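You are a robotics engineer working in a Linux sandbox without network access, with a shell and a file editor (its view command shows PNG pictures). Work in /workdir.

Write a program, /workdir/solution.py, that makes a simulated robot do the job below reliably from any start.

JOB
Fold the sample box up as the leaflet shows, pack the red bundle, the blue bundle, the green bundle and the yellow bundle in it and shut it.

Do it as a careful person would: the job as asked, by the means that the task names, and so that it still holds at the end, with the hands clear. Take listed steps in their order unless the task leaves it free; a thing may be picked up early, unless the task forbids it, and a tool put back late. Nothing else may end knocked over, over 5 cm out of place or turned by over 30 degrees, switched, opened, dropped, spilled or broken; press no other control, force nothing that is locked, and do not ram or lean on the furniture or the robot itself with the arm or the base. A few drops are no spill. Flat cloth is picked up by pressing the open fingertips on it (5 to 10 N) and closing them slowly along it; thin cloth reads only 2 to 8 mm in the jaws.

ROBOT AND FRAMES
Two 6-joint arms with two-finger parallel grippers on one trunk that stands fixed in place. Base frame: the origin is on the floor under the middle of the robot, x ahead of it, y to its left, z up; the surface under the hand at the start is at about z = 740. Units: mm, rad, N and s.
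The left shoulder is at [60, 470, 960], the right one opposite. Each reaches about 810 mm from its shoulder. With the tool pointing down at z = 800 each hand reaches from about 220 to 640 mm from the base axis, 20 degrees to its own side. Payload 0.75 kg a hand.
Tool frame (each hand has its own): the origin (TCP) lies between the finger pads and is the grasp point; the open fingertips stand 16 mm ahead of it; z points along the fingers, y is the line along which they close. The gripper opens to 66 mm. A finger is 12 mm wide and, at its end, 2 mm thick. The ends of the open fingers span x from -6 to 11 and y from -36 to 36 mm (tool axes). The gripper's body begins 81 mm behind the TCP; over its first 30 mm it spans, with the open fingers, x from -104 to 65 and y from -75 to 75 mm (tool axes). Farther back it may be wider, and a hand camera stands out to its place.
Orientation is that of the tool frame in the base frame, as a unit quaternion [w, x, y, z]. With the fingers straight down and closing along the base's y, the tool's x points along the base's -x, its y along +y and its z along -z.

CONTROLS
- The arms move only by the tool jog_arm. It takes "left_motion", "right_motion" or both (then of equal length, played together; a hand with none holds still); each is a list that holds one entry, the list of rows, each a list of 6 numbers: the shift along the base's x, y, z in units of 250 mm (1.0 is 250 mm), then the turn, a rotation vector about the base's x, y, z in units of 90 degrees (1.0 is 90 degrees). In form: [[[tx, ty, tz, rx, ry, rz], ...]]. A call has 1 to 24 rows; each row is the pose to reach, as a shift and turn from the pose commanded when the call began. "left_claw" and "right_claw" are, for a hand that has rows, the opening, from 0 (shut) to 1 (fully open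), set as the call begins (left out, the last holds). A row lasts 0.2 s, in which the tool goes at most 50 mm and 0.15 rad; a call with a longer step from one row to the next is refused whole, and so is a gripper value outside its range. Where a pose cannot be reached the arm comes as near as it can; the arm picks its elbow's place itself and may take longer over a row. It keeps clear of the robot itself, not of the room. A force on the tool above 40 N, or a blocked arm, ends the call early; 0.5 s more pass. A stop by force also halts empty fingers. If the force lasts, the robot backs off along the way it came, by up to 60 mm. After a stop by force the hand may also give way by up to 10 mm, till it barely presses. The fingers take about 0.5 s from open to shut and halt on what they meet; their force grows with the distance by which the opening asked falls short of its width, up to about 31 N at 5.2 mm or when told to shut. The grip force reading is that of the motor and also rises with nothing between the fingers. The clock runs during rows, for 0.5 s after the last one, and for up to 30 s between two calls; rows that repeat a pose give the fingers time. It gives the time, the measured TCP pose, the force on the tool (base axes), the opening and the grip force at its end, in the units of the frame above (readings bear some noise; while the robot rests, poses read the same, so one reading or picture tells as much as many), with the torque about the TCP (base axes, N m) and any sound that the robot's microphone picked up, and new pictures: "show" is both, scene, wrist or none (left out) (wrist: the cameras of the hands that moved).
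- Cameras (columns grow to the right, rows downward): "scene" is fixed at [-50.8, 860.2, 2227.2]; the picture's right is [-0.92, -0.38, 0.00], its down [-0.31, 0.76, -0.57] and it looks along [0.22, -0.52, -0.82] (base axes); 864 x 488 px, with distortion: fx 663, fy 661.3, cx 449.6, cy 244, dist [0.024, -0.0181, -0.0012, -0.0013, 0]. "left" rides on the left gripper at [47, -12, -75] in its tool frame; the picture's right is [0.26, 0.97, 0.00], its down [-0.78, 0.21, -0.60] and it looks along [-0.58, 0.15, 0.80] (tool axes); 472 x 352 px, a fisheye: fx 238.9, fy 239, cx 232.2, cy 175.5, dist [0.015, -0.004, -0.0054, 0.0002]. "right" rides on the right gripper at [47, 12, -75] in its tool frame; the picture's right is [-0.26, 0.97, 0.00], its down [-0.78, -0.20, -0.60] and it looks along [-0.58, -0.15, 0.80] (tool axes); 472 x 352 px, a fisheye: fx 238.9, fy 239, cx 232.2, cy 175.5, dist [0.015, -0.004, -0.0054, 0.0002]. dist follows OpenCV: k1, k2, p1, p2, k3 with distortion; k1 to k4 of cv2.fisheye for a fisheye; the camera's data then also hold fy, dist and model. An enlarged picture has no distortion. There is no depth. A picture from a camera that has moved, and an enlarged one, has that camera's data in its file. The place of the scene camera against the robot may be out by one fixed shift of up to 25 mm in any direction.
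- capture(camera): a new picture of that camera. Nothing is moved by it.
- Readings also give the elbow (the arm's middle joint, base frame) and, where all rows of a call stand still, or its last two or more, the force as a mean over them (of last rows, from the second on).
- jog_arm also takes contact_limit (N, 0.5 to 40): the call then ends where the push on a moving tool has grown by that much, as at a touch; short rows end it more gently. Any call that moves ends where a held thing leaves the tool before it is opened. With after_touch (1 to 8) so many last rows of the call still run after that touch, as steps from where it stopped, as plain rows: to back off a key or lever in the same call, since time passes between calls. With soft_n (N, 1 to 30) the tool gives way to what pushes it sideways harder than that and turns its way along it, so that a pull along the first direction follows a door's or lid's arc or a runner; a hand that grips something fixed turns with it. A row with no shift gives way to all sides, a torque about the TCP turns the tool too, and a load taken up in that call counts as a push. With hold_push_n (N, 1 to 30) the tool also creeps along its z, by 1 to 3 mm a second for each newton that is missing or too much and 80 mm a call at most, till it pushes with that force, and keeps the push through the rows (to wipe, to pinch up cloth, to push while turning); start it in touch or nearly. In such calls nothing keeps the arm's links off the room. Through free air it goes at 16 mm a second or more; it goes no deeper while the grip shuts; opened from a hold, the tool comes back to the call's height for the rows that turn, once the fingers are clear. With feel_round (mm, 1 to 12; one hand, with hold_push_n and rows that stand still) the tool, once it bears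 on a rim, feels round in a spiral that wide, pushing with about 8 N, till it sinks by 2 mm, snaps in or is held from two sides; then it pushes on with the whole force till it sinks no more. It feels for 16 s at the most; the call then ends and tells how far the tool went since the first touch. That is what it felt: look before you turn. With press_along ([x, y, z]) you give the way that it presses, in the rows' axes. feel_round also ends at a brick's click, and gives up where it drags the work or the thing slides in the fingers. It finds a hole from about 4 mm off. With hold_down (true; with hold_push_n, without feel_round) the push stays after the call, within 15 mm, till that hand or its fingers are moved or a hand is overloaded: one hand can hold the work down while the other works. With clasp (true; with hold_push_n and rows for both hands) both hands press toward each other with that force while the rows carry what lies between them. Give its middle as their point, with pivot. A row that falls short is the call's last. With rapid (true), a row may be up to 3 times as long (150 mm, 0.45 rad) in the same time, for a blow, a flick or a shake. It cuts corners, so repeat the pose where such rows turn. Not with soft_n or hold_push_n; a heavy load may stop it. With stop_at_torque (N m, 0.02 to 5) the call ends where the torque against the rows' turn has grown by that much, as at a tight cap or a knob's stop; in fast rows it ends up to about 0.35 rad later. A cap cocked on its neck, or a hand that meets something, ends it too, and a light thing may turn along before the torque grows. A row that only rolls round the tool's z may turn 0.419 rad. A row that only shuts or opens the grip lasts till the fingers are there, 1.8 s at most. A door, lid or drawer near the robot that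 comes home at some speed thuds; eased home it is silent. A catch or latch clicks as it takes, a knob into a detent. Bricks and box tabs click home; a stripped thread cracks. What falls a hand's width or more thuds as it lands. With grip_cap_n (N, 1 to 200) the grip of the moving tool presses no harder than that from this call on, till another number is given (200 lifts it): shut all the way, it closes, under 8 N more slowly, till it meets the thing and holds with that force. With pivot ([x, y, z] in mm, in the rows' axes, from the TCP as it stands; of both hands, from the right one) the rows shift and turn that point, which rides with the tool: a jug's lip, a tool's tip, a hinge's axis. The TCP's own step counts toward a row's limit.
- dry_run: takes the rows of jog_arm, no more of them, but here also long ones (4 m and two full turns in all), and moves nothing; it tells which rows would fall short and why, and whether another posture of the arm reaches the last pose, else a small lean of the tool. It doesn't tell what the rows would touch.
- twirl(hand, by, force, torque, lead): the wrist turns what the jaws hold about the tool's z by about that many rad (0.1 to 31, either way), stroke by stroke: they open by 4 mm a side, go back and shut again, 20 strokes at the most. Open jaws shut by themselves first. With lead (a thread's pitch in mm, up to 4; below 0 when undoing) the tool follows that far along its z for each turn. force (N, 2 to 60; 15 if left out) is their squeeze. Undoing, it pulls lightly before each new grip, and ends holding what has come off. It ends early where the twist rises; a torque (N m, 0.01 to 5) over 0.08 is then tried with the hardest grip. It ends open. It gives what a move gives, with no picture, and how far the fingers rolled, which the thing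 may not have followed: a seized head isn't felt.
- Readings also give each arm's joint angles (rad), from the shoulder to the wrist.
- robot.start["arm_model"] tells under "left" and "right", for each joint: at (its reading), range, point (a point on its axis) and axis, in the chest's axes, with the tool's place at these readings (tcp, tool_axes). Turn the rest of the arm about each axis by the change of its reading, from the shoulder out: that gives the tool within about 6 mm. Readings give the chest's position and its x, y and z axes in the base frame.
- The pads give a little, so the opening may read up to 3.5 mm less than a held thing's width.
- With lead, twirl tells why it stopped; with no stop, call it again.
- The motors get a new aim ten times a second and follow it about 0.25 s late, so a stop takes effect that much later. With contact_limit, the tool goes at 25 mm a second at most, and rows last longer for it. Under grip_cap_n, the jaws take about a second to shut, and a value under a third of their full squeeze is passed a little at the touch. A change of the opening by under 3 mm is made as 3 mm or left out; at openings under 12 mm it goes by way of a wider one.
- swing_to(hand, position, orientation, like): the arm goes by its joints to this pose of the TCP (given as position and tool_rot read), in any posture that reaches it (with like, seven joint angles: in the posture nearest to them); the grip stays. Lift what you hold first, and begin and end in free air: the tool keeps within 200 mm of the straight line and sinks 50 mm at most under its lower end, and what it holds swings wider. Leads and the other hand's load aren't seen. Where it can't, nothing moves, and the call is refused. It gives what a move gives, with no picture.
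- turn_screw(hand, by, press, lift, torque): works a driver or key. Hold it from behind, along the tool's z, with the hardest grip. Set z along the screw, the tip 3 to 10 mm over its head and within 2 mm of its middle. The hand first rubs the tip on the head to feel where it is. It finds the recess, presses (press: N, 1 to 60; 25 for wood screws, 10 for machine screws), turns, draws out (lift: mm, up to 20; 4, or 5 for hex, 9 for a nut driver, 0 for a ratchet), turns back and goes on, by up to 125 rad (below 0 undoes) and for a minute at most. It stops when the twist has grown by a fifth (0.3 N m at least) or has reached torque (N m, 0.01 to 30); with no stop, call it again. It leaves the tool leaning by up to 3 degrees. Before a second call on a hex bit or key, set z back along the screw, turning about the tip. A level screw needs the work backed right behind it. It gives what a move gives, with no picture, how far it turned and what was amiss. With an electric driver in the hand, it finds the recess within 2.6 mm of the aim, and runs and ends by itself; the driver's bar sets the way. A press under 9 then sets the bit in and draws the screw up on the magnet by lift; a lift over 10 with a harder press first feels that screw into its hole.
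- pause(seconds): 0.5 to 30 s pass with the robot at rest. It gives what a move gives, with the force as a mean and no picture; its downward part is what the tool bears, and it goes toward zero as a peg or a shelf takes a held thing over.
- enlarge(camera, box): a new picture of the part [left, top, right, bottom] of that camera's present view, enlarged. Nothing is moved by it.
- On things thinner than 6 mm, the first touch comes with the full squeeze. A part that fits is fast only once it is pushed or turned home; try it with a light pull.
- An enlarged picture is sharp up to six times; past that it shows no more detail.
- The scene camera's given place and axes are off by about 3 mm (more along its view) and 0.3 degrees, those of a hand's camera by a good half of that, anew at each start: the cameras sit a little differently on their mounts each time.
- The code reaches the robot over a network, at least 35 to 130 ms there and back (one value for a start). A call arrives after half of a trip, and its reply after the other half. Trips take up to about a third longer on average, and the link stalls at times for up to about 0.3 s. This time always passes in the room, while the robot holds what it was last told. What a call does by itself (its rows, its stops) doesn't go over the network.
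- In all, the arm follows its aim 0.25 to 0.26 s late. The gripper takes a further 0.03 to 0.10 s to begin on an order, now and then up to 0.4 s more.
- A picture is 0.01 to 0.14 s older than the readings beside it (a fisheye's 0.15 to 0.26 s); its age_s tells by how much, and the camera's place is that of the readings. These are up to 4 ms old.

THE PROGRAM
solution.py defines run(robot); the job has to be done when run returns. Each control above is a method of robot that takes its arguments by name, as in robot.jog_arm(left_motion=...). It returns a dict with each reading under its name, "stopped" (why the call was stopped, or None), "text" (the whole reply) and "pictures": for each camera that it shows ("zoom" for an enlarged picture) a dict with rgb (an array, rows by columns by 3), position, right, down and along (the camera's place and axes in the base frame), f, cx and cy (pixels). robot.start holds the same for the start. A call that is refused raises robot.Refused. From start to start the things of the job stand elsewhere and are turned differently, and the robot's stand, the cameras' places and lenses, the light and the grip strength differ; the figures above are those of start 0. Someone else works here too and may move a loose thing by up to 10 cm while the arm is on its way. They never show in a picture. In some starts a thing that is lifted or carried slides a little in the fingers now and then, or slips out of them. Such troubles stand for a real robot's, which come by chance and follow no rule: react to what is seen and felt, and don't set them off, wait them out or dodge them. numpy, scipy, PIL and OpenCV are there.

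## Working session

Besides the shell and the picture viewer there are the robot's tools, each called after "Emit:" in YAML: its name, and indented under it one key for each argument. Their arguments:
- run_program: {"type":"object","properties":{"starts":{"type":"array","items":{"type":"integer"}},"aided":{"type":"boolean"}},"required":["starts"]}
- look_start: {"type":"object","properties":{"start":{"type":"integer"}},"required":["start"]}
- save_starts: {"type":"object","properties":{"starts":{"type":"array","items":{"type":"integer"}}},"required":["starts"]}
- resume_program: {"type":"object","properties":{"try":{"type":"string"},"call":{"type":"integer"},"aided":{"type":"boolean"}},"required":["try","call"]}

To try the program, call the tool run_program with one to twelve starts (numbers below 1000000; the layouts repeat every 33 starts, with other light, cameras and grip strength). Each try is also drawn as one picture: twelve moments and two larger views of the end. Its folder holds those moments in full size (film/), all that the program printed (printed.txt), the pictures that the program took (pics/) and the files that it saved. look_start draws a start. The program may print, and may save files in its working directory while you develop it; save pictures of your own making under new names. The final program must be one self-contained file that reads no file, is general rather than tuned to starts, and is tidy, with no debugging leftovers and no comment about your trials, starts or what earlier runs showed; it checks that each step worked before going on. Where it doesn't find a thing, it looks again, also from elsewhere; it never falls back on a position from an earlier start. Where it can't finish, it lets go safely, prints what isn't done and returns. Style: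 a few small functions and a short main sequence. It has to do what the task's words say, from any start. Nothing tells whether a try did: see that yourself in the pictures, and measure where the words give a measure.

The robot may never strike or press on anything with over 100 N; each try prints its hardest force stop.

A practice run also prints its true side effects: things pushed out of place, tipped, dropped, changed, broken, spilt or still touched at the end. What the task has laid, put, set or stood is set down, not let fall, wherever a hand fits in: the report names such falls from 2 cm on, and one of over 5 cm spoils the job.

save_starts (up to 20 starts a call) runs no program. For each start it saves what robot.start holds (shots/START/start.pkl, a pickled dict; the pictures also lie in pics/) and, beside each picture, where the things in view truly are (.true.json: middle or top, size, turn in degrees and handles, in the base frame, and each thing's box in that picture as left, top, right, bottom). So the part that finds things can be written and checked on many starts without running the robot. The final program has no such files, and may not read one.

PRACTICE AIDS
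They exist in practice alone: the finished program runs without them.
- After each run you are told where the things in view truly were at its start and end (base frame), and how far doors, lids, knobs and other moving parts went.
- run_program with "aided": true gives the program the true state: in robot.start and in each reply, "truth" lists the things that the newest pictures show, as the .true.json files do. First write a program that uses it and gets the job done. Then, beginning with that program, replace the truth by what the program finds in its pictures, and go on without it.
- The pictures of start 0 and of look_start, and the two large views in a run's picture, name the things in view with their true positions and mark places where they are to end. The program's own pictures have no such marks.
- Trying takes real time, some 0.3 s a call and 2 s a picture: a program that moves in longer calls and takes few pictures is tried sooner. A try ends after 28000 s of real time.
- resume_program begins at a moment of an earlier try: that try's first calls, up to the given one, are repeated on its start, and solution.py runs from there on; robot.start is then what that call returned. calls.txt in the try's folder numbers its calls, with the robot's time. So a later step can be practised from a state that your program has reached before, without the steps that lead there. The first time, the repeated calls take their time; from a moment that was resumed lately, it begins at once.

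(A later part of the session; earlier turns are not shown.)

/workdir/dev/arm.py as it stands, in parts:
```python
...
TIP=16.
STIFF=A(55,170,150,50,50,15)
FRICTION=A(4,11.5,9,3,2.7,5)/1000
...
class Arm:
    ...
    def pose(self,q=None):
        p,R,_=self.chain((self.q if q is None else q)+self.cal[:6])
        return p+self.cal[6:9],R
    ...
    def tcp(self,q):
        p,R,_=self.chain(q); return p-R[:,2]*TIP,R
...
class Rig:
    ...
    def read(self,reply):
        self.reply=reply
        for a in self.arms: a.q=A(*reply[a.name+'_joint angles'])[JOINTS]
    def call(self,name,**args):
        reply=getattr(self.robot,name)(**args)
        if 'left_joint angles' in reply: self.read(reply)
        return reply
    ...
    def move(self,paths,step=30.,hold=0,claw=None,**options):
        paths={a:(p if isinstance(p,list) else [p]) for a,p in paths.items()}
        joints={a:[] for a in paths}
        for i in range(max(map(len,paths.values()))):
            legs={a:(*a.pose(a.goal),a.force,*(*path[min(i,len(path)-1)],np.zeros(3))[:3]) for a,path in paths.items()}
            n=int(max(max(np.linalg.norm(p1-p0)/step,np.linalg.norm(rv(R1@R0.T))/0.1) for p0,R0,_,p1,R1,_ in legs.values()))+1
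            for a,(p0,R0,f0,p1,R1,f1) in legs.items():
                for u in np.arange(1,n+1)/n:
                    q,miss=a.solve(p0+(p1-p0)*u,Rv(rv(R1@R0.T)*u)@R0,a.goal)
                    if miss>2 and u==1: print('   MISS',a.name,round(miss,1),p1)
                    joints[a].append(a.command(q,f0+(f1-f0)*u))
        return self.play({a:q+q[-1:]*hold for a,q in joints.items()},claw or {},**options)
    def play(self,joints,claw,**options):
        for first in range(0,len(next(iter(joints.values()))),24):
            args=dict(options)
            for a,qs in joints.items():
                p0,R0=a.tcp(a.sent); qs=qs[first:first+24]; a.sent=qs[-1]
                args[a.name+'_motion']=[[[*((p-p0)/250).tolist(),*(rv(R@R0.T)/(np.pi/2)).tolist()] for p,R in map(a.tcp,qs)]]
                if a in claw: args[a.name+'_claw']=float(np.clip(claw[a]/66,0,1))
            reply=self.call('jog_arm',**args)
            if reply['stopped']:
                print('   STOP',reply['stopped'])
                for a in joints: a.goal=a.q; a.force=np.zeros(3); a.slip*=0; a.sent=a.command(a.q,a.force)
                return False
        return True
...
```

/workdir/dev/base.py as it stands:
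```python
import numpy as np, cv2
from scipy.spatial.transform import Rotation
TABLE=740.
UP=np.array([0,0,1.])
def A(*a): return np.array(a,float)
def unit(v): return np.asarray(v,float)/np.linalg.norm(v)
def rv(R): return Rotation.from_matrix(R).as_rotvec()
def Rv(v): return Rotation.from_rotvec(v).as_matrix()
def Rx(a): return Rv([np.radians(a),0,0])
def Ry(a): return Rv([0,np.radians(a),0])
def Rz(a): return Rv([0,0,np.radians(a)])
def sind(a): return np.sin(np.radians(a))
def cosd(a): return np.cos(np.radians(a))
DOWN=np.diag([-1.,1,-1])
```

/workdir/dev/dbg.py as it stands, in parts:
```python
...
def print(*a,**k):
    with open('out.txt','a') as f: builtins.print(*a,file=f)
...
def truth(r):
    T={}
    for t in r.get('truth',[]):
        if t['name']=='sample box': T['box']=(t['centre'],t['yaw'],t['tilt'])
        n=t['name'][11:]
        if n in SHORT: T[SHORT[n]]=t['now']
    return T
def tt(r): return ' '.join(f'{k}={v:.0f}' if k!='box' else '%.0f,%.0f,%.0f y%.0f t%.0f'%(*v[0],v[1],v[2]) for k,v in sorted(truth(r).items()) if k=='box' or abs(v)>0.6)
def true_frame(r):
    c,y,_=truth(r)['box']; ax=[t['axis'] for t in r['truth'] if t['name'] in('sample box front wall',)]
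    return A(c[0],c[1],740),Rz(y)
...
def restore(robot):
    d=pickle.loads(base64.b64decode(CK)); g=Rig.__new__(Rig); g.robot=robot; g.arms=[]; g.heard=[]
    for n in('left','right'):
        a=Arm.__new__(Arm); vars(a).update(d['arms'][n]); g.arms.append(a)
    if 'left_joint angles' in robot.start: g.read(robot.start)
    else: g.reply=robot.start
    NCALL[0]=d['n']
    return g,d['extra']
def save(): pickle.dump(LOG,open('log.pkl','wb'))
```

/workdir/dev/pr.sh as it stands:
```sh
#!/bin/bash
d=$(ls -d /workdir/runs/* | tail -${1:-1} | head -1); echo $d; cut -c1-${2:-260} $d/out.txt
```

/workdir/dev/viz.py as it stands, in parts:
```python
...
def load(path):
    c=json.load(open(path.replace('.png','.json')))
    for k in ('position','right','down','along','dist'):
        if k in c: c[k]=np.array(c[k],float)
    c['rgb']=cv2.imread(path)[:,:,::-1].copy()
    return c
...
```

```bash
cd /workdir/dev; ./pr.sh 1 300
```

```text
/workdir/runs/009_start0
3 l 399.8,90.9,918.7 e -0.2,0.9,-1.3 F -10,12,-2 w66  r 399.8,-170.3,918.9 e -0.2,-0.3,-1.1 F -9,-6,-1 w66   | 393,-12,741 y-179 t0
6 l 329.0,90.6,839.1 e -1.0,0.6,-0.9 F 7,-10,-3 w66  r 329.5,-170.4,838.9 e -0.5,-0.4,-1.1 F 7,6,-3 w66   | 393,-12,741 y-179 t0
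9 l 480.6,91.6,829.8 e 0.7,1.6,-0.2 F -14,10,1 w66  r 479.4,-170.7,828.9 e -0.6,-0.7,-1.1 F -12,-5,2 w66   | 393,-12,741 y-179 t0
12 l 419.6,109.3,819.0 e -0.4,-0.7,-1.0 F -9,11,0 w66  r 420.5,-190.6,819.2 e 0.5,-0.6,-0.8 F -7,-10,0 w66   | 393,-12,741 y-179 t0
15 l 329.5,101.2,827.2 e -0.5,1.2,-2.8 F 10,-11,-3 w66  r 329.4,-180.6,828.3 e -0.6,-0.6,-1.7 F 8,7,-3 w66   | 393,-12,741 y-179 t0
18 l 459.5,131.1,847.8 e -0.5,1.1,-2.2 F 2,-3,-2 w66  r 460.4,-209.3,850.3 e 0.4,0.7,0.3 F -8,-4,2 w66   | 393,-12,741 y-179 t0
21 l 379.6,80.9,797.9 e -0.4,0.9,-2.1 F 2,-1,5 w66  r 379.3,-161.2,798.4 e -0.7,-1.2,-1.6 F 2,-1,4 w66   | 393,-12,741 y-179 t0
cal [396.9 -11.6] -178.56243780409997 [0.5 1.  0.5 0.7 0.8 1.  0.8 0.8 0.5 1.4 0.9 0.7 0.6 0.5] [array([ -5.2,   2.8,   1.8,  -4.8, -12.7, -28.9,   0.4,  -2.3,   0.5,  -3.8,   0.9,   3.3]), array([   1.3,    6.6,  -10.8,  -13. ,   -3.4, -122.7,   -0.4,    2.3,   -0.7,   -1.7,    1.2,   -0.7])]
24 l 400.4,150.6,899.5 e 0.4,0.6,-0.5 F 0,0,-5 w0  r 400.3,-200.1,898.1 e 0.3,-0.1,-1.9 F -4,-4,-3 w0   | 393,-12,741 y-179 t0
CHECKPOINT cal call 24
25 l 510.3,232.4,759.0 e 0.3,2.4,-1.0 F 3,0,4 w0   | 393,-12,741 y-179 t0
26 l 509.9,232.3,745.0 e -0.1,2.3,-1.0 F 2,-1,3 w0   | 393,-12,741 y-179 t0
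27 l 508.4,232.9,741.0 e -1.5,2.9,-2.0 F -4,1,6 w0   | 393,-12,741 y-179 t0
28 l 508.4,232.6,741.1 e -1.6,2.6,0.1 F -6,3,8 w0   | 393,-12,741 y-179 t0
29 l 508.4,232.6,741.1 e -1.6,2.6,1.1 F -11,6,10 w0   | 393,-12,741 y-179 t0
30 l 508.4,232.6,741.1 e -1.6,2.6,2.1 F -11,5,10 w0   | 393,-12,741 y-179 t0
31 l 508.4,232.6,741.1 e -1.6,2.6,3.1 F -12,6,11 w0   | 393,-12,741 y-179 t0
32 l 508.9,233.1,740.6 e -1.1,3.1,4.6 F -13,6,16 w0   | 393,-12,741 y-179 t0
(0, 0, -10)
33 l 508.8,233.4,740.9 e -1.2,3.4,0.9 F 7,-3,12 w0   | 393,-12,741 y-179 t0
(0, 0, -20)
34 l 508.6,233.1,740.8 e -1.4,3.1,0.8 F 2,-2,24 w0   | 393,-12,741 y-179 t0
(8, 0, -20)
35 l 509.0,233.1,740.8 e -0.9,3.0,0.8 F -11,-0,26 w0   | 393,-12,741 y-179 t0
(-8, 0, -20)
```

```bash
cd /workdir/dev; python3 - <<'E'
s=open('arm.py').read()
s=s.replace("STIFF=A(55,170,150,50,50,15)","STIFF=A(60,200,175,60,60,15)")
s=s.replace("""            n=int(max(max(np.linalg.norm(p1-p0)/step,np.linalg.norm(rv(R1@R0.T))/0.1) for p0,R0,_,p1,R1,_ in legs.values()))+1""","""            n=int(max(max(np.linalg.norm(p1-p0)/step,np.linalg.norm(rv(R1@R0.T))/0.09,np.linalg.norm(f1-f0)/5) for p0,R0,f0,p1,R1,f1 in legs.values()))+1""")
s=s.replace("""        return self.play({a:q+q[-1:]*hold for a,q in joints.items()},claw or {},**options)
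    def play(self,joints,claw,**options):
""","""        return self.play({a:q+q[-1:]*hold for a,q in joints.items()},claw or {},**options)
    def play(self,joints,claw,**options):
        last={a:a.sent for a in joints}; fine={a:[] for a in joints}
        for row in zip(*joints.values()):
            ends=[(a.tcp(last[a]),a.tcp(q)) for a,q in zip(joints,row)]
            n=int(max(max(np.linalg.norm(p1-p0)/47,np.linalg.norm(rv(R1@R0.T))/0.14) for (p0,R0),(p1,R1) in ends))+1
            for a,q in zip(joints,row): fine[a]+=list(np.linspace(last[a],q,n+1)[1:]); last[a]=q
        joints=fine
""")
open('arm.py','w').write(s)
E
cat > mkr.sh <<'E'
#!/bin/bash
# usage: mkr.sh checkpointfile files...
cd /workdir/dev; ck=$1; shift; cat "$@" > ../solution.py
python3 -c "
import base64;print('CK=%r'%base64.b64encode(open('$ck','rb').read()))" >> ../solution.py; python3 -m py_compile ../solution.py
E
chmod +x mkr.sh
cat > e6.py <<'E'
FRONT=np.array([[0,-1,0],[-1,0,0],[0,0,-1.]]).T
BACK=np.array([[0,1,0],[1,0,0],[0,0,-1.]]).T
def run(robot):
    g,X=restore(robot); L,R=g.arms; box=X['box']
    o,B=A(*box[:2],TABLE),Rv(UP*box[2]); FRAME[0]=(o,B)
    def at(p,Rb,off=0,f=(0,0,0)): return (o+B@(A(*p)-Rb[:,1]*off),B@Rb,B@A(*f))
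    RH=Rx(-20)@BACK; LH=Ry(20)@FRONT
    g.move({L:at((154,-40,100),LH,-33),R:at((0,60,100),RH)},claw={L:66,R:0})
    g.move({L:at((154,-40,15),LH,-33),R:at((0,60,15),RH)},show='both',hold=1)
    g.move({R:[at((0,60,5),RH),at((0,60,5),RH,0,(0,0,-14))]},step=5)
    g.move({L:at((154,-40,0.5),LH,-33)},step=4)
    g.move({L:at((146,-40,0.5),LH,-33)},step=3)
    g.move({L:at((146,-40,0.5),LH,-33,(-4,0,0))},step=3,hold=1)
    for a in (4,8,12,16,20,30,45,60,75,90):
        g.move({L:at((96.5+49.3*cosd(a),-40,1.5+49.3*sind(a)),LH,-33,(-4*cosd(a),0,-3*sind(a)))},step=4,show='both' if a in(20,90) else 'none')
    g.move({L:at((110,-40,120),LH,-33)},show='both')
    r=g.call('pause',seconds=10); print(tt(r))
    save()
E
./mkr.sh ../runs/009_start0/ck_cal.pkl base.py model.py fit0.py arm.py dbg.py cal0.py e6.py
```

```text
(no output)
```

Emit:
resume_program:
  try: "009_start0"
  call: 24
  aided: true

```text
start 0: the program ran to its end; ended at 61 s after 18 calls; force stops 0; side effects: postbox is still touched; picture: runs/010_start0/film.png
truly, at the start (base frame, mm): sample box middle [393.0, -12.0, 741.0], turned -179.0 degrees; bundle middle [324.0, 312.0, 752.0], turned -68.0 degrees; sample box inside top [393.0, -14.0, 743.0], turned -179.0 degrees; bundle middle [404.0, 286.0, 752.0], turned 99.0 degrees; bundle middle [435.0, -564.0, 752.0], turned 33.0 degrees; bundle middle [312.0, -465.0, 752.0], turned -85.0 degrees; sample box right side middle [271.0, -15.0, 741.0], turned to 0.0 degrees (shut 90.0, open 0.0); sample box right front ear middle [269.0, 102.0, 741.0], turned to -0.0 degrees (shut 90.0, open 0.0); sample box right back ear middle [274.0, -131.0, 741.0], turned to 0.0 degrees (shut 90.0, open 0.0); sample box right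 lid wing middle [287.0, -246.0, 741.0], turned to 0.0 degrees (shut 90.0, open 0.0); sample box back wall middle [395.0, -129.0, 741.0], turned to -0.0 degrees (shut 90.0, open 0.0); sample box front wall middle [390.0, 104.0, 741.0], turned to -0.0 degrees (shut 90.0, open 0.0); sample box lid middle [398.0, -240.0, 741.0], turned to 0.0 degrees (shut 90.0, open 0.0); sample box wall top middle [389.0, 132.0, 741.0], turned to -0.0 degrees (shut 90.0, open 0.0); sample box inner wall middle [388.0, 159.0, 741.0], turned to 0.0 degrees (shut 90.0, open 0.0); sample box lid flap middle [401.0, -346.0, 741.0], turned to 0.0 degrees (shut 90.0, open 0.0)
truly, at the end (base frame, mm): sample box middle [393.0, -11.0, 741.0], turned -179.0 degrees; bundle middle [324.0, 312.0, 752.0], turned -68.0 degrees; sample box inside top [393.0, -13.0, 743.0], turned -179.0 degrees; bundle middle [404.0, 286.0, 752.0], turned 99.0 degrees; bundle middle [435.0, -564.0, 752.0], turned 33.0 degrees; bundle middle [312.0, -465.0, 752.0], turned -85.0 degrees; sample box back wall middle [396.0, -128.0, 741.0], turned to 0.0 degrees (shut 90.0, open 0.0); sample box right back ear middle [275.0, -130.0, 742.0], turned to 0.0 degrees (shut 90.0, open 0.0); sample box left back ear middle [517.0, -124.0, 742.0], turned to 0.0 degrees (shut 90.0, open 0.0); sample box right side middle [272.0, -14.0, 742.0], turned to 0.0 degrees (shut 90.0, open 0.0); sample box left side middle [514.0, -8.0, 742.0], turned to 0.0 degrees (shut 90.0, open 0.0); sample box lid middle [399.0, -239.0, 741.0], turned to -0.0 degrees (shut 90.0, open 0.0); sample box front wall middle [390.0, 105.0, 742.0], turned to -0.0 degrees (shut 90.0, open 0.0); sample box right front ear middle [269.0, 103.0, 742.0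], turned to -0.0 degrees (shut 90.0, open 0.0); sample box right lid wing middle [288.0, -245.0, 742.0], turned to 0.0 degrees (shut 90.0, open 0.0); sample box left lid wing middle [510.0, -239.0, 742.0], turned to 0.0 degrees (shut 90.0, open 0.0)
truly, parts that move: sample box right side turns from 90 (shut) to 0 (open) degrees: 0 at the start, 0 to 0 on the way, 0 at the end; sample box right front ear turns from 90 (shut) to 0 (open) degrees: -0 at the start, -0 to -0 on the way, -0 at the end; sample box right back ear turns from 90 (shut) to 0 (open) degrees: 0 at the start, 0 to 0 on the way, 0 at the end; sample box right lid wing turns from 90 (shut) to 0 (open) degrees: 0 at the start, 0 to 0 on the way, 0 at the end; sample box back wall turns from 90 (shut) to 0 (open) degrees: -0 at the start, -0 to -0 on the way, 0 at the end; sample box front wall turns from 90 (shut) to 0 (open) degrees: -0 at the start, -0 to -0 on the way, -0 at the end; sample box lid turns from 90 (shut) to 0 (open) degrees: 0 at the start, 0 to 0 on the way, -0 at the end; sample box wall top turns from 90 (shut) to 0 (open) degrees: -0 at the start, -0 to -0 on the way, -0 at the end
```

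```bash
cd /workdir/dev; ./pr.sh 1 300
```

```text
/workdir/runs/010_start0
25 l 124.7,-39.2,110.8 e 1.7,0.8,-0.5 F 3,-11,0 w66  r -0.1,60.1,99.0 e -0.1,0.1,-1.0 F 8,7,2 w0   | 393,-12,741 y-179 t0
26 l 124.9,-40.3,33.8 e 1.9,-0.3,7.5 F -1,2,4 w66  r 1.4,61.3,13.2 e 1.4,1.3,-1.8 F -1,-1,3 w0   | 393,-12,741 y-179 t0
27 r 0.5,60.6,5.9 e 0.5,0.5,0.9 F 2,3,24 w0   | 393,-12,741 y-179 t0
28 l 125.0,-40.5,33.6 e 2.0,-0.5,21.8 F 0,2,4 w66   | 393,-12,741 y-179 t0
29 l 115.4,-40.1,34.7 e 0.4,-0.0,22.9 F 5,-10,3 w66   | 393,-12,741 y-179 t0
30 l 99.5,-45.8,34.9 e -15.5,-5.8,23.1 F 2,-6,2 w66   | 393,-12,741 y-179 t0
31 l 99.7,-46.8,39.1 e -15.0,-6.8,22.9 F 1,-1,-6 w66   | 393,-12,741 y-179 t0
32 l 99.5,-46.5,42.7 e -14.8,-6.5,23.0 F 1,-1,-7 w66   | 393,-12,741 y-179 t0
33 l 99.5,-46.4,45.5 e -14.2,-6.4,22.4 F 1,-0,-6 w66   | 393,-12,741 y-179 t0
34 l 99.3,-46.7,47.9 e -13.6,-6.6,21.5 F 1,-1,-6 w66   | 393,-12,741 y-179 t0
35 l 99.2,-46.4,50.9 e -12.6,-6.4,21.3 F 1,-2,-6 w66   | 393,-12,741 y-179 t0
36 l 95.8,-46.1,57.8 e -12.4,-6.1,20.4 F -0,-0,-6 w66   | 393,-11,741 y-179 t0
37 l 91.8,-45.6,66.9 e -8.6,-5.6,19.3 F 0,-1,-6 w66   | 393,-11,741 y-179 t0
38 l 84.2,-45.1,74.8 e -6.0,-5.1,19.3 F 2,-1,-5 w66   | 393,-11,741 y-179 t0
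39 l 76.7,-45.1,79.9 e -1.5,-5.1,19.5 F 4,-9,-1 w66   | 393,-11,741 y-179 t0
40 l 68.3,-43.0,79.1 e 2.8,-3.0,17.1 F 6,-12,2 w66   | 393,-11,741 y-179 t0
41 l 78.9,-39.4,152.8 e -0.1,0.6,21.5 F -0,-0,-5 w66   | 393,-11,741 y-179 t0
393,-11,741 y-179 t0
```

```bash
cd /workdir/dev; python3 - <<'E'
import pickle
L=pickle.load(open('../runs/010_start0/log.pkl','rb'))
for i in (1,3,4):
    print({k:v for k,v in L[i][1].items() if not(k.startswith('left_') or k.startswith('right_') or k.startswith('chest') or k=='truth')})
E
ls ../runs/010_start0/pics; cat ../runs/010_start0/calls.txt | tail -20 | head -5
```

```text
{'stopped': None, 't': 32.9, 'left hand out of reach, approached as far as the arm can': "row 3 (row 3: the arm would meet the robot's body; short by 9.0 mm and 0.0 rad)", "left joints allow a turn about the tool's z of": [0.0, -2.967], "right joints allow a turn about the tool's z of": [4.014, -1.92]}
{'stopped': None, 't': 35.5, 'left hand out of reach, approached as far as the arm can': "row 1 (row 1: the arm would meet the robot's body; short by 4.0 mm and 0.0 rad)", "left joints allow a turn about the tool's z of": [0.0, -2.967]}
{'stopped': None, 't': 36.7, "left joints allow a turn about the tool's z of": [2.967, -2.967]}
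032_left.json
032_left.png
032_right.json
032_right.png
032_scene.json
032_scene.png
042_left.json
042_left.png
042_scene.json
042_scene.png
048_left.json
048_left.png
048_scene.json
048_scene.png
049_left.json
049_left.png
049_scene.json
049_scene.png
23 27.7 s capture
24 29.6 s jog_arm
25 31.7 s jog_arm
26 32.9 s jog_arm
27 34.7 s jog_arm
```

View /workdir/runs/010_start0/film.png

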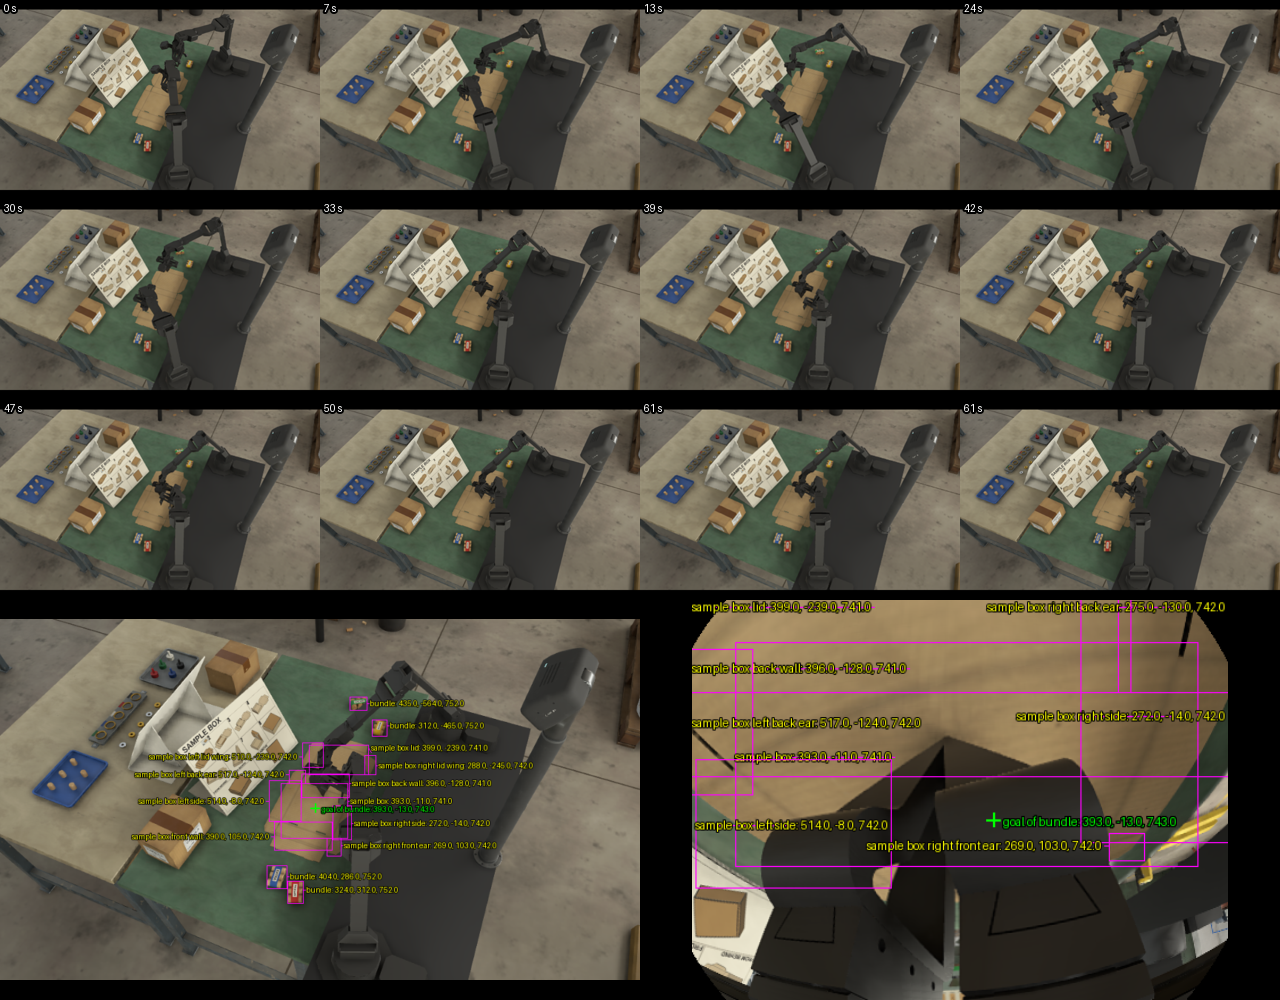

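```bash
cd /workdir/dev; python3 - <<'E'
s=open('arm.py').read()
s=s.replace("""            if reply['stopped']:
                print('   STOP',reply['stopped'])
""","""            short=[v for k,v in reply.items() if 'out of reach' in k]
            if reply['stopped'] or short:
                print('   STOP',reply['stopped'],short)
""")
open('arm.py','w').write(s)
E
sed -i 's/LH=Ry(20)@FRONT/LH=Ry(7)@FRONT/; s/(154,/(151,/g' e6.py; ./mkr.sh ../runs/009_start0/ck_cal.pkl base.py model.py fit0.py arm.py dbg.py cal0.py e6.py
```

```text
(no output)
```

Emit:
resume_program:
  try: "009_start0"
  call: 24
  aided: true

```text
start 0: the program ran to its end; ended at 62 s after 18 calls; force stops 0; side effects: postbox is still touched; picture: runs/011_start0/film.png
truly, at the start (base frame, mm): sample box middle [393.0, -12.0, 741.0], turned -179.0 degrees; bundle middle [324.0, 312.0, 752.0], turned -68.0 degrees; sample box inside top [393.0, -14.0, 743.0], turned -179.0 degrees; bundle middle [404.0, 286.0, 752.0], turned 99.0 degrees; bundle middle [435.0, -564.0, 752.0], turned 33.0 degrees; bundle middle [312.0, -465.0, 752.0], turned -85.0 degrees; sample box right side middle [271.0, -15.0, 741.0], turned to 0.0 degrees (shut 90.0, open 0.0); sample box right front ear middle [269.0, 102.0, 741.0], turned to -0.0 degrees (shut 90.0, open 0.0); sample box right back ear middle [274.0, -131.0, 741.0], turned to 0.0 degrees (shut 90.0, open 0.0); sample box right lid wing middle [287.0, -246.0, 741.0], turned to 0.0 degrees (shut 90.0, open 0.0); sample box back wall middle [395.0, -129.0, 741.0], turned to -0.0 degrees (shut 90.0, open 0.0); sample box front wall middle [390.0, 104.0, 741.0], turned to -0.0 degrees (shut 90.0, open 0.0); sample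 box lid middle [398.0, -240.0, 741.0], turned to 0.0 degrees (shut 90.0, open 0.0); sample box wall top middle [389.0, 132.0, 741.0], turned to -0.0 degrees (shut 90.0, open 0.0); sample box inner wall middle [388.0, 159.0, 741.0], turned to 0.0 degrees (shut 90.0, open 0.0); sample box lid flap middle [401.0, -346.0, 741.0], turned to 0.0 degrees (shut 90.0, open 0.0)
truly, at the end (base frame, mm): sample box middle [394.0, -11.0, 741.0], turned -179.0 degrees; bundle middle [324.0, 312.0, 752.0], turned -68.0 degrees; sample box inside top [394.0, -13.0, 743.0], turned -179.0 degrees; bundle middle [404.0, 286.0, 752.0], turned 99.0 degrees; bundle middle [435.0, -564.0, 752.0], turned 33.0 degrees; bundle middle [312.0, -465.0, 752.0], turned -85.0 degrees; sample box back wall middle [396.0, -127.0, 741.0], turned to 0.0 degrees (shut 90.0, open 0.0); sample box right back ear middle [275.0, -130.0, 742.0], turned to 0.0 degrees (shut 90.0, open 0.0); sample box left back ear middle [517.0, -124.0, 742.0], turned to 0.0 degrees (shut 90.0, open 0.0); sample box right side middle [272.0, -14.0, 742.0], turned to 0.7 degrees (shut 90.0, open 0.0); sample box left side middle [515.0, -8.0, 742.0], turned to 0.0 degrees (shut 90.0, open 0.0); sample box lid middle [399.0, -238.0, 741.0], turned to -0.0 degrees (shut 90.0, open 0.0); sample box right front ear middle [270.0, 103.0, 742.0], turned to -0.0 degrees (shut 90.0, open 0.0); sample box front wall middle [391.0, 105.0, 742.0], turned to -0.0 degrees (shut 90.0, open 0.0); sample box wall top middle [390.0, 133.0, 742.0], turned to -0.0 degrees (shut 90.0, open 0.0); sample box right lid wing middle [288.0, -244.0, 742.0], turned to 0.0 degrees (shut 90.0, open 0.0)
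truly, parts that move: sample box right side turns from 90 (shut) to 0 (open) degrees: 0 at the start, 0 to 4.5 on the way, 0.7 at the end; sample box right front ear turns from 90 (shut) to 0 (open) degrees: -0 at the start, -0 to -0 on the way, -0 at the end; sample box right back ear turns from 90 (shut) to 0 (open) degrees: 0 at the start, 0 to 0 on the way, 0 at the end; sample box right lid wing turns from 90 (shut) to 0 (open) degrees: 0 at the start, 0 to 0 on the way, 0 at the end; sample box back wall turns from 90 (shut) to 0 (open) degrees: -0 at the start, -0 to -0 on the way, 0 at the end; sample box front wall turns from 90 (shut) to 0 (open) degrees: -0 at the start, -0 to -0 on the way, -0 at the end; sample box lid turns from 90 (shut) to 0 (open) degrees: 0 at the start, 0 to 0 on the way, -0 at the end; sample box wall top turns from 90 (shut) to 0 (open) degrees: -0 at the start, -0 to -0 on the way, -0 at the end
```

```bash
cd /workdir/dev; ./pr.sh 1 300
```

```text
/workdir/runs/011_start0
25 l 117.6,-38.4,103.8 e -0.6,1.6,-0.2 F 4,-11,0 w66  r -0.4,59.5,98.7 e -0.4,-0.5,-1.3 F 8,7,2 w0   | 393,-12,741 y-179 t0
26 l 119.5,-40.5,17.5 e 1.3,-0.5,-1.5 F -1,2,4 w66  r 0.9,60.7,13.2 e 0.9,0.7,-1.8 F -1,-1,4 w0   | 393,-12,741 y-179 t0
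27 r 1.0,60.5,5.0 e 1.0,0.5,-0.0 F -2,0,24 w0   | 393,-11,741 y-179 t0
28 l 120.1,-41.9,3.5 e 1.8,-1.9,-1.0 F 2,-4,8 w66   | 393,-11,741 y-179 t0
29 l 115.3,-40.2,3.6 e 2.0,-0.2,-0.9 F 6,-12,4 w66   | 393,-11,741 y-179 t0
30 l 111.0,-41.2,3.7 e -2.3,-1.2,-0.8 F 6,-6,4 w66   | 393,-11,741 y-179 t0
31 l 110.2,-41.9,5.1 e -2.7,-1.9,-3.9 F 4,1,-7 w66   | RS=2 393,-11,741 y-179 t0
32 l 110.1,-41.9,7.5 e -2.4,-1.9,-4.9 F 5,2,-7 w66   | RS=4 393,-11,741 y-179 t0
33 l 97.1,-46.7,13.8 e -14.8,-6.7,-2.0 F -0,-0,-6 w66   | RS=1 394,-11,741 y-179 t0
34 l 95.8,-46.4,16.7 e -15.4,-6.4,-2.4 F 1,-2,-6 w66   | RS=1 394,-11,741 y-179 t0
35 l 95.3,-45.8,20.6 e -14.7,-5.8,-1.8 F 1,-1,-6 w66   | RS=1 394,-11,741 y-179 t0
36 l 93.8,-47.0,27.2 e -12.6,-7.0,-3.0 F 2,-1,-6 w66   | RS=1 394,-11,741 y-179 t0
37 l 89.1,-45.9,35.8 e -9.6,-5.9,-4.6 F 1,-0,-5 w66   | RS=1 394,-11,741 y-179 t0
38 l 82.8,-44.3,44.8 e -5.6,-4.3,-3.4 F 2,-3,-4 w66   | RS=1 394,-11,741 y-179 t0
39 l 74.6,-44.8,47.7 e -1.9,-4.8,-5.4 F 7,-11,3 w66   | RS=1 394,-11,741 y-179 t0
40 l 66.1,-42.6,49.5 e 2.4,-2.6,-5.3 F 7,-12,1 w66   | RS=1 394,-11,741 y-179 t0
41 l 77.6,-39.2,121.4 e 0.3,0.8,-2.6 F -1,-1,-5 w66   | RS=1 394,-11,741 y-179 t0
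RS=1 394,-11,741 y-179 t0
```

```bash
cd /workdir/dev; cat > e6.py <<'E'
FRONT=np.array([[0,-1,0],[-1,0,0],[0,0,-1.]]).T
BACK=np.array([[0,1,0],[1,0,0],[0,0,-1.]]).T
def run(robot):
    g,X=restore(robot); L,R=g.arms; box=X['box']
    o,B=A(*box[:2],TABLE),Rv(UP*box[2]); FRAME[0]=(o,B)
    def at(p,Rb,off=0,f=(0,0,0)): return (o+B@(A(*p)-Rb[:,1]*off),B@Rb,B@A(*f))
    RH=Rx(-20)@BACK; LH=Ry(8)@FRONT
    g.move({L:at((151,-40,100),LH,-33),R:at((20,60,100),RH)},claw={L:66,R:0})
    g.move({L:at((151,-40,15),LH,-33),R:at((20,60,15),RH)})
    g.move({R:[at((20,60,5),RH),at((20,60,5),RH,0,(0,0,-20))]},step=5)
    def lift(N,top):
        g.move({L:[at((151,-40,15),LH,-33),at((151,-40,0.5),LH,-33),at((145,-40,0.5),LH,-33),at((145,-40,0.5),LH,-33,(-N,0,0))]},step=5)
        g.move({L:[at((95.5+49.3*cosd(a),-40,0.5+49.3*sind(a)),LH,-33,(-N*cosd(a),0,-N*sind(a)+2)) for a in np.arange(5,top+1,5)]},step=8)
        a=top
        g.move({L:[at((95.5+49.3*cosd(a),-40,0.5+49.3*sind(a)),LH,-33),at((95.5+60*cosd(a),-40,0.5+60*sind(a)),LH,-33)]},step=8,show='both')
        r=g.call('pause',seconds=5); print(tt(r))
        return truth(r)['RS']
    if lift(6,30)<5: 
        g.move({L:at((151,-40,40),LH,-33)}); lift(10,30)
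    save()
E
./mkr.sh ../runs/009_start0/ck_cal.pkl base.py model.py fit0.py arm.py dbg.py cal0.py e6.py
```

```text
(no output)
```

Emit:
resume_program:
  try: "009_start0"
  call: 24
  aided: true

```text
start 0: the program ran to its end; ended at 59 s after 12 calls; force stops 0; side effects: postbox is still touched; picture: runs/012_start0/film.png
truly, at the start (base frame, mm): sample box middle [393.0, -12.0, 741.0], turned -179.0 degrees; bundle middle [324.0, 312.0, 752.0], turned -68.0 degrees; sample box inside top [393.0, -14.0, 743.0], turned -179.0 degrees; bundle middle [404.0, 286.0, 752.0], turned 99.0 degrees; bundle middle [435.0, -564.0, 752.0], turned 33.0 degrees; bundle middle [312.0, -465.0, 752.0], turned -85.0 degrees; sample box right side middle [271.0, -15.0, 741.0], turned to 0.0 degrees (shut 90.0, open 0.0); sample box right front ear middle [269.0, 102.0, 741.0], turned to -0.0 degrees (shut 90.0, open 0.0); sample box right back ear middle [274.0, -131.0, 741.0], turned to 0.0 degrees (shut 90.0, open 0.0); sample box right lid wing middle [287.0, -246.0, 741.0], turned to 0.0 degrees (shut 90.0, open 0.0); sample box back wall middle [395.0, -129.0, 741.0], turned to -0.0 degrees (shut 90.0, open 0.0); sample box front wall middle [390.0, 104.0, 741.0], turned to -0.0 degrees (shut 90.0, open 0.0); sample box lid middle [398.0, -240.0, 741.0], turned to 0.0 degrees (shut 90.0, open 0.0); sample box wall top middle [389.0, 132.0, 741.0], turned to -0.0 degrees (shut 90.0, open 0.0); sample box inner wall middle [388.0, 159.0, 741.0], turned to 0.0 degrees (shut 90.0, open 0.0); sample box lid flap middle [401.0, -346.0, 741.0], turned to 0.0 degrees (shut 90.0, open 0.0)
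truly, at the end (base frame, mm): sample box middle [399.0, -15.0, 741.0], turned 179.0 degrees; bundle middle [324.0, 312.0, 752.0], turned -68.0 degrees; sample box inside top [399.0, -16.0, 743.0], turned 179.0 degrees; bundle middle [404.0, 286.0, 752.0], turned 99.0 degrees; bundle middle [435.0, -564.0, 752.0], turned 33.0 degrees; bundle middle [312.0, -465.0, 752.0], turned -85.0 degrees; sample box back wall middle [396.0, -131.0, 742.0], turned to 0.0 degrees (shut 90.0, open 0.0); sample box right side middle [278.0, -12.0, 741.0], turned to 0.0 degrees (shut 90.0, open 0.0); sample box right front ear middle [281.0, 106.0, 742.0], turned to 0.0 degrees (shut 90.0, open 0.0); sample box right back ear middle [276.0, -127.0, 742.0], turned to 0.1 degrees (shut 90.0, open 0.0); sample box left back ear middle [517.0, -133.0, 742.0], turned to 0.0 degrees (shut 90.0, open 0.0); sample box front wall middle [402.0, 102.0, 742.0], turned to 0.0 degrees (shut 90.0, open 0.0); sample box left side middle [520.0, -18.0, 742.0], turned to 0.0 degrees (shut 90.0, open 0.0); sample box lid middle [394.0, -242.0, 742.0], turned to -0.0 degrees (shut 90.0, open 0.0); sample box wall top middle [403.0, 130.0, 742.0], turned to 0.0 degrees (shut 90.0, open 0.0); sample box right lid wing middle [283.0, -242.0, 742.0], turned to 0.0 degrees (shut 90.0, open 0.0)
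truly, parts that move: sample box right side turns from 90 (shut) to 0 (open) degrees: 0 at the start, 0 to 0 on the way, 0 at the end; sample box right front ear turns from 90 (shut) to 0 (open) degrees: -0 at the start, -0 to -0 on the way, 0 at the end; sample box right back ear turns from 90 (shut) to 0 (open) degrees: 0 at the start, 0 to 0.1 on the way, 0.1 at the end; sample box right lid wing turns from 90 (shut) to 0 (open) degrees: 0 at the start, 0 to 0 on the way, 0 at the end; sample box back wall turns from 90 (shut) to 0 (open) degrees: -0 at the start, -0 to -0 on the way, 0 at the end; sample box front wall turns from 90 (shut) to 0 (open) degrees: -0 at the start, -0 to -0 on the way, 0 at the end; sample box lid turns from 90 (shut) to 0 (open) degrees: 0 at the start, 0 to 0 on the way, -0 at the end; sample box wall top turns from 90 (shut) to 0 (open) degrees: -0 at the start, -0 to -0 on the way, 0 at the end
```

```bash
cd /workdir/dev; ./pr.sh 1 300
```

```text
/workdir/runs/012_start0
25 l 119.2,-38.3,104.7 e 0.9,1.7,0.1 F 4,-11,0 w66  r 19.2,60.0,99.6 e -0.8,0.0,-0.4 F 7,7,2 w0   | 393,-12,741 y-179 t0
26 l 120.3,-41.1,18.3 e 2.0,-1.1,-1.3 F -1,2,4 w66  r 20.5,61.4,13.8 e 0.5,1.4,-1.2 F -2,-2,3 w0   | 393,-12,741 y-179 t0
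27 r 21.3,61.5,5.7 e 1.3,1.5,0.7 F -1,2,34 w0   | 393,-12,741 y-179 t0
28 l 110.9,-40.7,4.9 e -1.4,-0.7,-0.2 F 13,-13,3 w66   | 393,-12,741 y-179 t0
29 l 83.7,-49.6,29.0 e -21.8,-9.6,-0.7 F 1,-0,-6 w66   | 393,-12,741 y-179 t0
30 l 114.7,-40.9,32.6 e -0.1,-0.8,-2.4 F -6,12,-5 w66   | 393,-12,741 y-179 t0
393,-12,741 y-179 t0
32 l 118.6,-41.4,42.0 e 0.3,-1.4,-2.6 F -6,11,-4 w66   | 393,-12,741 y-179 t0
33 l 105.9,-43.6,3.9 e -6.4,-3.6,-1.2 F 13,-7,4 w66   | 397,-14,741 y180 t0
34 l 70.2,-57.4,26.0 e -35.4,-17.4,-3.7 F -1,-1,-6 w66   | 399,-15,741 y179 t0
35 l 114.6,-40.9,32.4 e -0.2,-0.8,-2.7 F -5,12,-5 w66   | 399,-15,741 y179 t0
399,-15,741 y179 t0
```

```bash
cd /workdir/dev; cat >> dbg.py <<'E'
def ang(g,n): return truth(g.reply).get(n)
E
cat > e6.py <<'E'
FRONT=np.array([[0,-1,0],[-1,0,0],[0,0,-1.]]).T
BACK=np.array([[0,1,0],[1,0,0],[0,0,-1.]]).T
def run(robot):
    g,X=restore(robot); L,R=g.arms; box=X['box']
    o,B=A(*box[:2],TABLE),Rv(UP*box[2]); FRAME[0]=(o,B)
    def at(p,Rb,off=0,f=(0,0,0)): return (o+B@(A(*p)-Rb[:,1]*off),B@Rb,B@A(*f))
    RH=Rx(-20)@BACK
    g.move({L:at((151,-40,100),FRONT,-33),R:at((40,50,100),RH)},claw={L:66,R:0})
    g.move({R:[at((40,50,15),RH),at((40,50,5),RH),at((40,50,5),RH,0,(0,0,-8)),at((-10,50,5),RH,0,(-2,0,-8)),at((-10,50,5),RH,0,(0,0,-14))]},step=10)
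    g.call('capture',camera='right')
    for t,N in((8,5),(25,3),(25,6),(35,5)):
        if t!=8: g.call('capture',camera='left')
        o,B=true_frame(g.reply); o=o+A(3.9,0.4,0); FRAME[0]=(o,B)
        LH=Ry(t)@FRONT; z=2*sind(t)-0.3; print('TRIAL',t,N)
        g.move({L:[at((152,-40,30),LH,-33),at((152,-40,10),LH,-33)]})
        g.move({L:[at((152,-40,z),LH,-33),at((145,-40,z),LH,-33),at((145,-40,z),LH,-33,(-N,0,0))]},step=5)
        if t==25 and N==3: g.call('enlarge',camera='left',box=[70,60,230,180])
        VERB[0]=0
        for dz in np.arange(2,20,1.5):
            g.move({L:at((145,-40,z+dz),LH,-33,(-N,0,0))})
            p,Q=L.pose(); p=(p-33*Q[:,1]-o)@B
            print(dz,p,ang(g,'RS'),truth(g.reply)['box'][2])
            if p[0]<139 : break
        VERB[0]=1
        g.move({L:at((150,-40,40),LH,-33)}); print('left at',ang(g,'RS'))
        if ang(g,'RS')>5: break
    save()
E
./mkr.sh ../runs/009_start0/ck_cal.pkl base.py model.py fit0.py arm.py dbg.py cal0.py e6.py
```

```text
(no output)
```

Emit:
resume_program:
  try: "009_start0"
  call: 24
  aided: true

```text
start 0: the program ran to its end; ended at 65 s after 32 calls; force stops 0; side effects: postbox is still touched; picture: runs/013_start0/film.png
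truly, at the start (base frame, mm): sample box middle [393.0, -12.0, 741.0], turned -179.0 degrees; bundle middle [324.0, 312.0, 752.0], turned -68.0 degrees; sample box inside top [393.0, -14.0, 743.0], turned -179.0 degrees; bundle middle [404.0, 286.0, 752.0], turned 99.0 degrees; bundle middle [435.0, -564.0, 752.0], turned 33.0 degrees; bundle middle [312.0, -465.0, 752.0], turned -85.0 degrees; sample box right side middle [271.0, -15.0, 741.0], turned to 0.0 degrees (shut 90.0, open 0.0); sample box right front ear middle [269.0, 102.0, 741.0], turned to -0.0 degrees (shut 90.0, open 0.0); sample box right back ear middle [274.0, -131.0, 741.0], turned to 0.0 degrees (shut 90.0, open 0.0); sample box right lid wing middle [287.0, -246.0, 741.0], turned to 0.0 degrees (shut 90.0, open 0.0); sample box back wall middle [395.0, -129.0, 741.0], turned to -0.0 degrees (shut 90.0, open 0.0); sample box front wall middle [390.0, 104.0, 741.0], turned to -0.0 degrees (shut 90.0, open 0.0); sample box lid middle [398.0, -240.0, 741.0], turned to 0.0 degrees (shut 90.0, open 0.0); sample box wall top middle [389.0, 132.0, 741.0], turned to -0.0 degrees (shut 90.0, open 0.0); sample box inner wall middle [388.0, 159.0, 741.0], turned to 0.0 degrees (shut 90.0, open 0.0); sample box lid flap middle [401.0, -346.0, 741.0], turned to 0.0 degrees (shut 90.0, open 0.0)
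truly, at the end (base frame, mm): sample box middle [442.0, -10.0, 741.0], turned 176.0 degrees; bundle middle [324.0, 312.0, 752.0], turned -68.0 degrees; sample box inside top [442.0, -11.0, 743.0], turned 176.0 degrees; bundle middle [404.0, 286.0, 752.0], turned 99.0 degrees; bundle middle [435.0, -564.0, 752.0], turned 33.0 degrees; bundle middle [312.0, -465.0, 752.0], turned -85.0 degrees; sample box back wall middle [434.0, -126.0, 742.0], turned to 0.0 degrees (shut 90.0, open 0.0); sample box right side middle [322.0, -1.0, 742.0], turned to 1.1 degrees (shut 90.0, open 0.0); sample box right front ear middle [330.0, 116.0, 742.0], turned to 0.0 degrees (shut 90.0, open 0.0); sample box right back ear middle [313.0, -116.0, 742.0], turned to 0.1 degrees (shut 90.0, open 0.0); sample box left side middle [563.0, -18.0, 742.0], turned to 0.1 degrees (shut 90.0, open 0.0); sample box left back ear middle [555.0, -134.0, 742.0], turned to 0.0 degrees (shut 90.0, open 0.0); sample box front wall middle [451.0, 106.0, 742.0], turned to 0.0 degrees (shut 90.0, open 0.0); sample box lid middle [426.0, -236.0, 742.0], turned to -0.0 degrees (shut 90.0, open 0.0); sample box wall top middle [453.0, 134.0, 742.0], turned to -0.0 degrees (shut 90.0, open 0.0); sample box right lid wing middle [315.0, -232.0, 742.0], turned to 0.0 degrees (shut 90.0, open 0.0)
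truly, parts that move: sample box right side turns from 90 (shut) to 0 (open) degrees: 0 at the start, 0 to 3.4 on the way, 1.1 at the end; sample box right front ear turns from 90 (shut) to 0 (open) degrees: -0 at the start, -0 to -0 on the way, 0 at the end; sample box right back ear turns from 90 (shut) to 0 (open) degrees: 0 at the start, 0 to 0.1 on the way, 0.1 at the end; sample box right lid wing turns from 90 (shut) to 0 (open) degrees: 0 at the start, 0 to 0 on the way, 0 at the end; sample box back wall turns from 90 (shut) to 0 (open) degrees: -0 at the start, -0 to -0 on the way, 0 at the end; sample box front wall turns from 90 (shut) to 0 (open) degrees: -0 at the start, -0 to 0.1 on the way, 0 at the end; sample box lid turns from 90 (shut) to 0 (open) degrees: 0 at the start, 0 to 0 on the way, -0 at the end; sample box wall top turns from 90 (shut) to 0 (open) degrees: -0 at the start, -0 to -0 on the way, -0 at the end
```

```bash
cd /workdir/dev; ./pr.sh 1 300
```

```text
/workdir/runs/013_start0
25 l 118.1,-39.3,99.8 e 0.1,0.7,-0.2 F 5,-11,0 w66  r 40.2,49.6,99.1 e 0.2,-0.4,-0.9 F 7,7,3 w0   | 393,-12,741 y-179 t0
26 r 0.7,42.0,5.7 e 10.7,-8.0,0.7 F 2,-3,22 w0   | 429,-2,741 y-179 t0
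TRIAL 8 5
28 l 119.9,-40.7,13.6 e 0.6,-0.7,-1.0 F -1,3,4 w66   | 429,-2,741 y-179 t0
29 l 108.8,-42.3,4.1 e -3.5,-2.3,-0.5 F 11,-9,3 w66   | 431,-3,741 y-180 t0
2.0 [139.7 -42.9  -0. ] 0.6 0
3.5 [139.3 -42.2   1.5] 1.2 0
5.0 [139.  -41.9   2.9] 2.5 0
6.5 [138.3 -42.8   3.4] 3.4 0
34 l 118.6,-40.9,41.3 e 1.3,-0.9,-3.3 F -6,10,-5 w66   | RS=1 433,-4,741 y180 t0
left at 1.1
TRIAL 25 3
36 l 122.7,-41.4,23.2 e 0.6,-1.4,-0.8 F -1,2,4 w66   | RS=1 433,-4,741 y180 t0
37 l 111.9,-41.5,14.3 e -3.2,-1.5,-0.2 F 9,-10,5 w66   | RS=1 434,-5,741 y179 t0
2.0 [141.4 -41.1   1.6] 1.6 0
3.5 [141.4 -41.5   1.6] 1.9 0
5.0 [141.2 -41.8   2.6] 3.2 0
6.5 [138.4 -42.2   6.5] 1.0 0
43 l 121.3,-41.6,51.6 e 1.2,-1.6,-2.3 F -3,10,-5 w66   | RS=1 435,-5,741 y179 t0
left at 1.0
TRIAL 25 6
45 l 123.2,-40.7,23.8 e 1.1,-0.7,-0.2 F -0,2,4 w66   | RS=1 435,-5,741 y179 t0
46 l 108.6,-41.3,15.1 e -6.4,-1.2,0.6 F 10,-11,4 w66   | 439,-8,742 y177 t0
2.0 [137.  -44.4   1.3] 0.0 0
48 l 122.2,-41.0,51.2 e 2.1,-1.0,-2.8 F -4,10,-5 w66   | 440,-9,741 y177 t0
left at 0.0
TRIAL 35 5
50 l 125.4,-39.1,29.0 e 0.5,0.9,0.1 F -1,1,3 w66   | 440,-9,741 y177 t0
51 l 113.9,-41.9,19.6 e -4.0,-1.9,-0.2 F 8,-5,4 w66   | 442,-9,741 y176 t0
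2.0 [141.1 -41.4   1.6] 0.7 0
3.5 [140.8 -41.4   2.6] 1.7 0
5.0 [140.9 -41.5   3. ] 2.8 0
6.5 [130.5 -44.6   9.6] 1.1 0
56 l 123.8,-41.4,56.8 e 0.9,-1.4,-2.1 F -4,10,-6 w66   | RS=1 442,-10,741 y176 t0
left at 1.1
```

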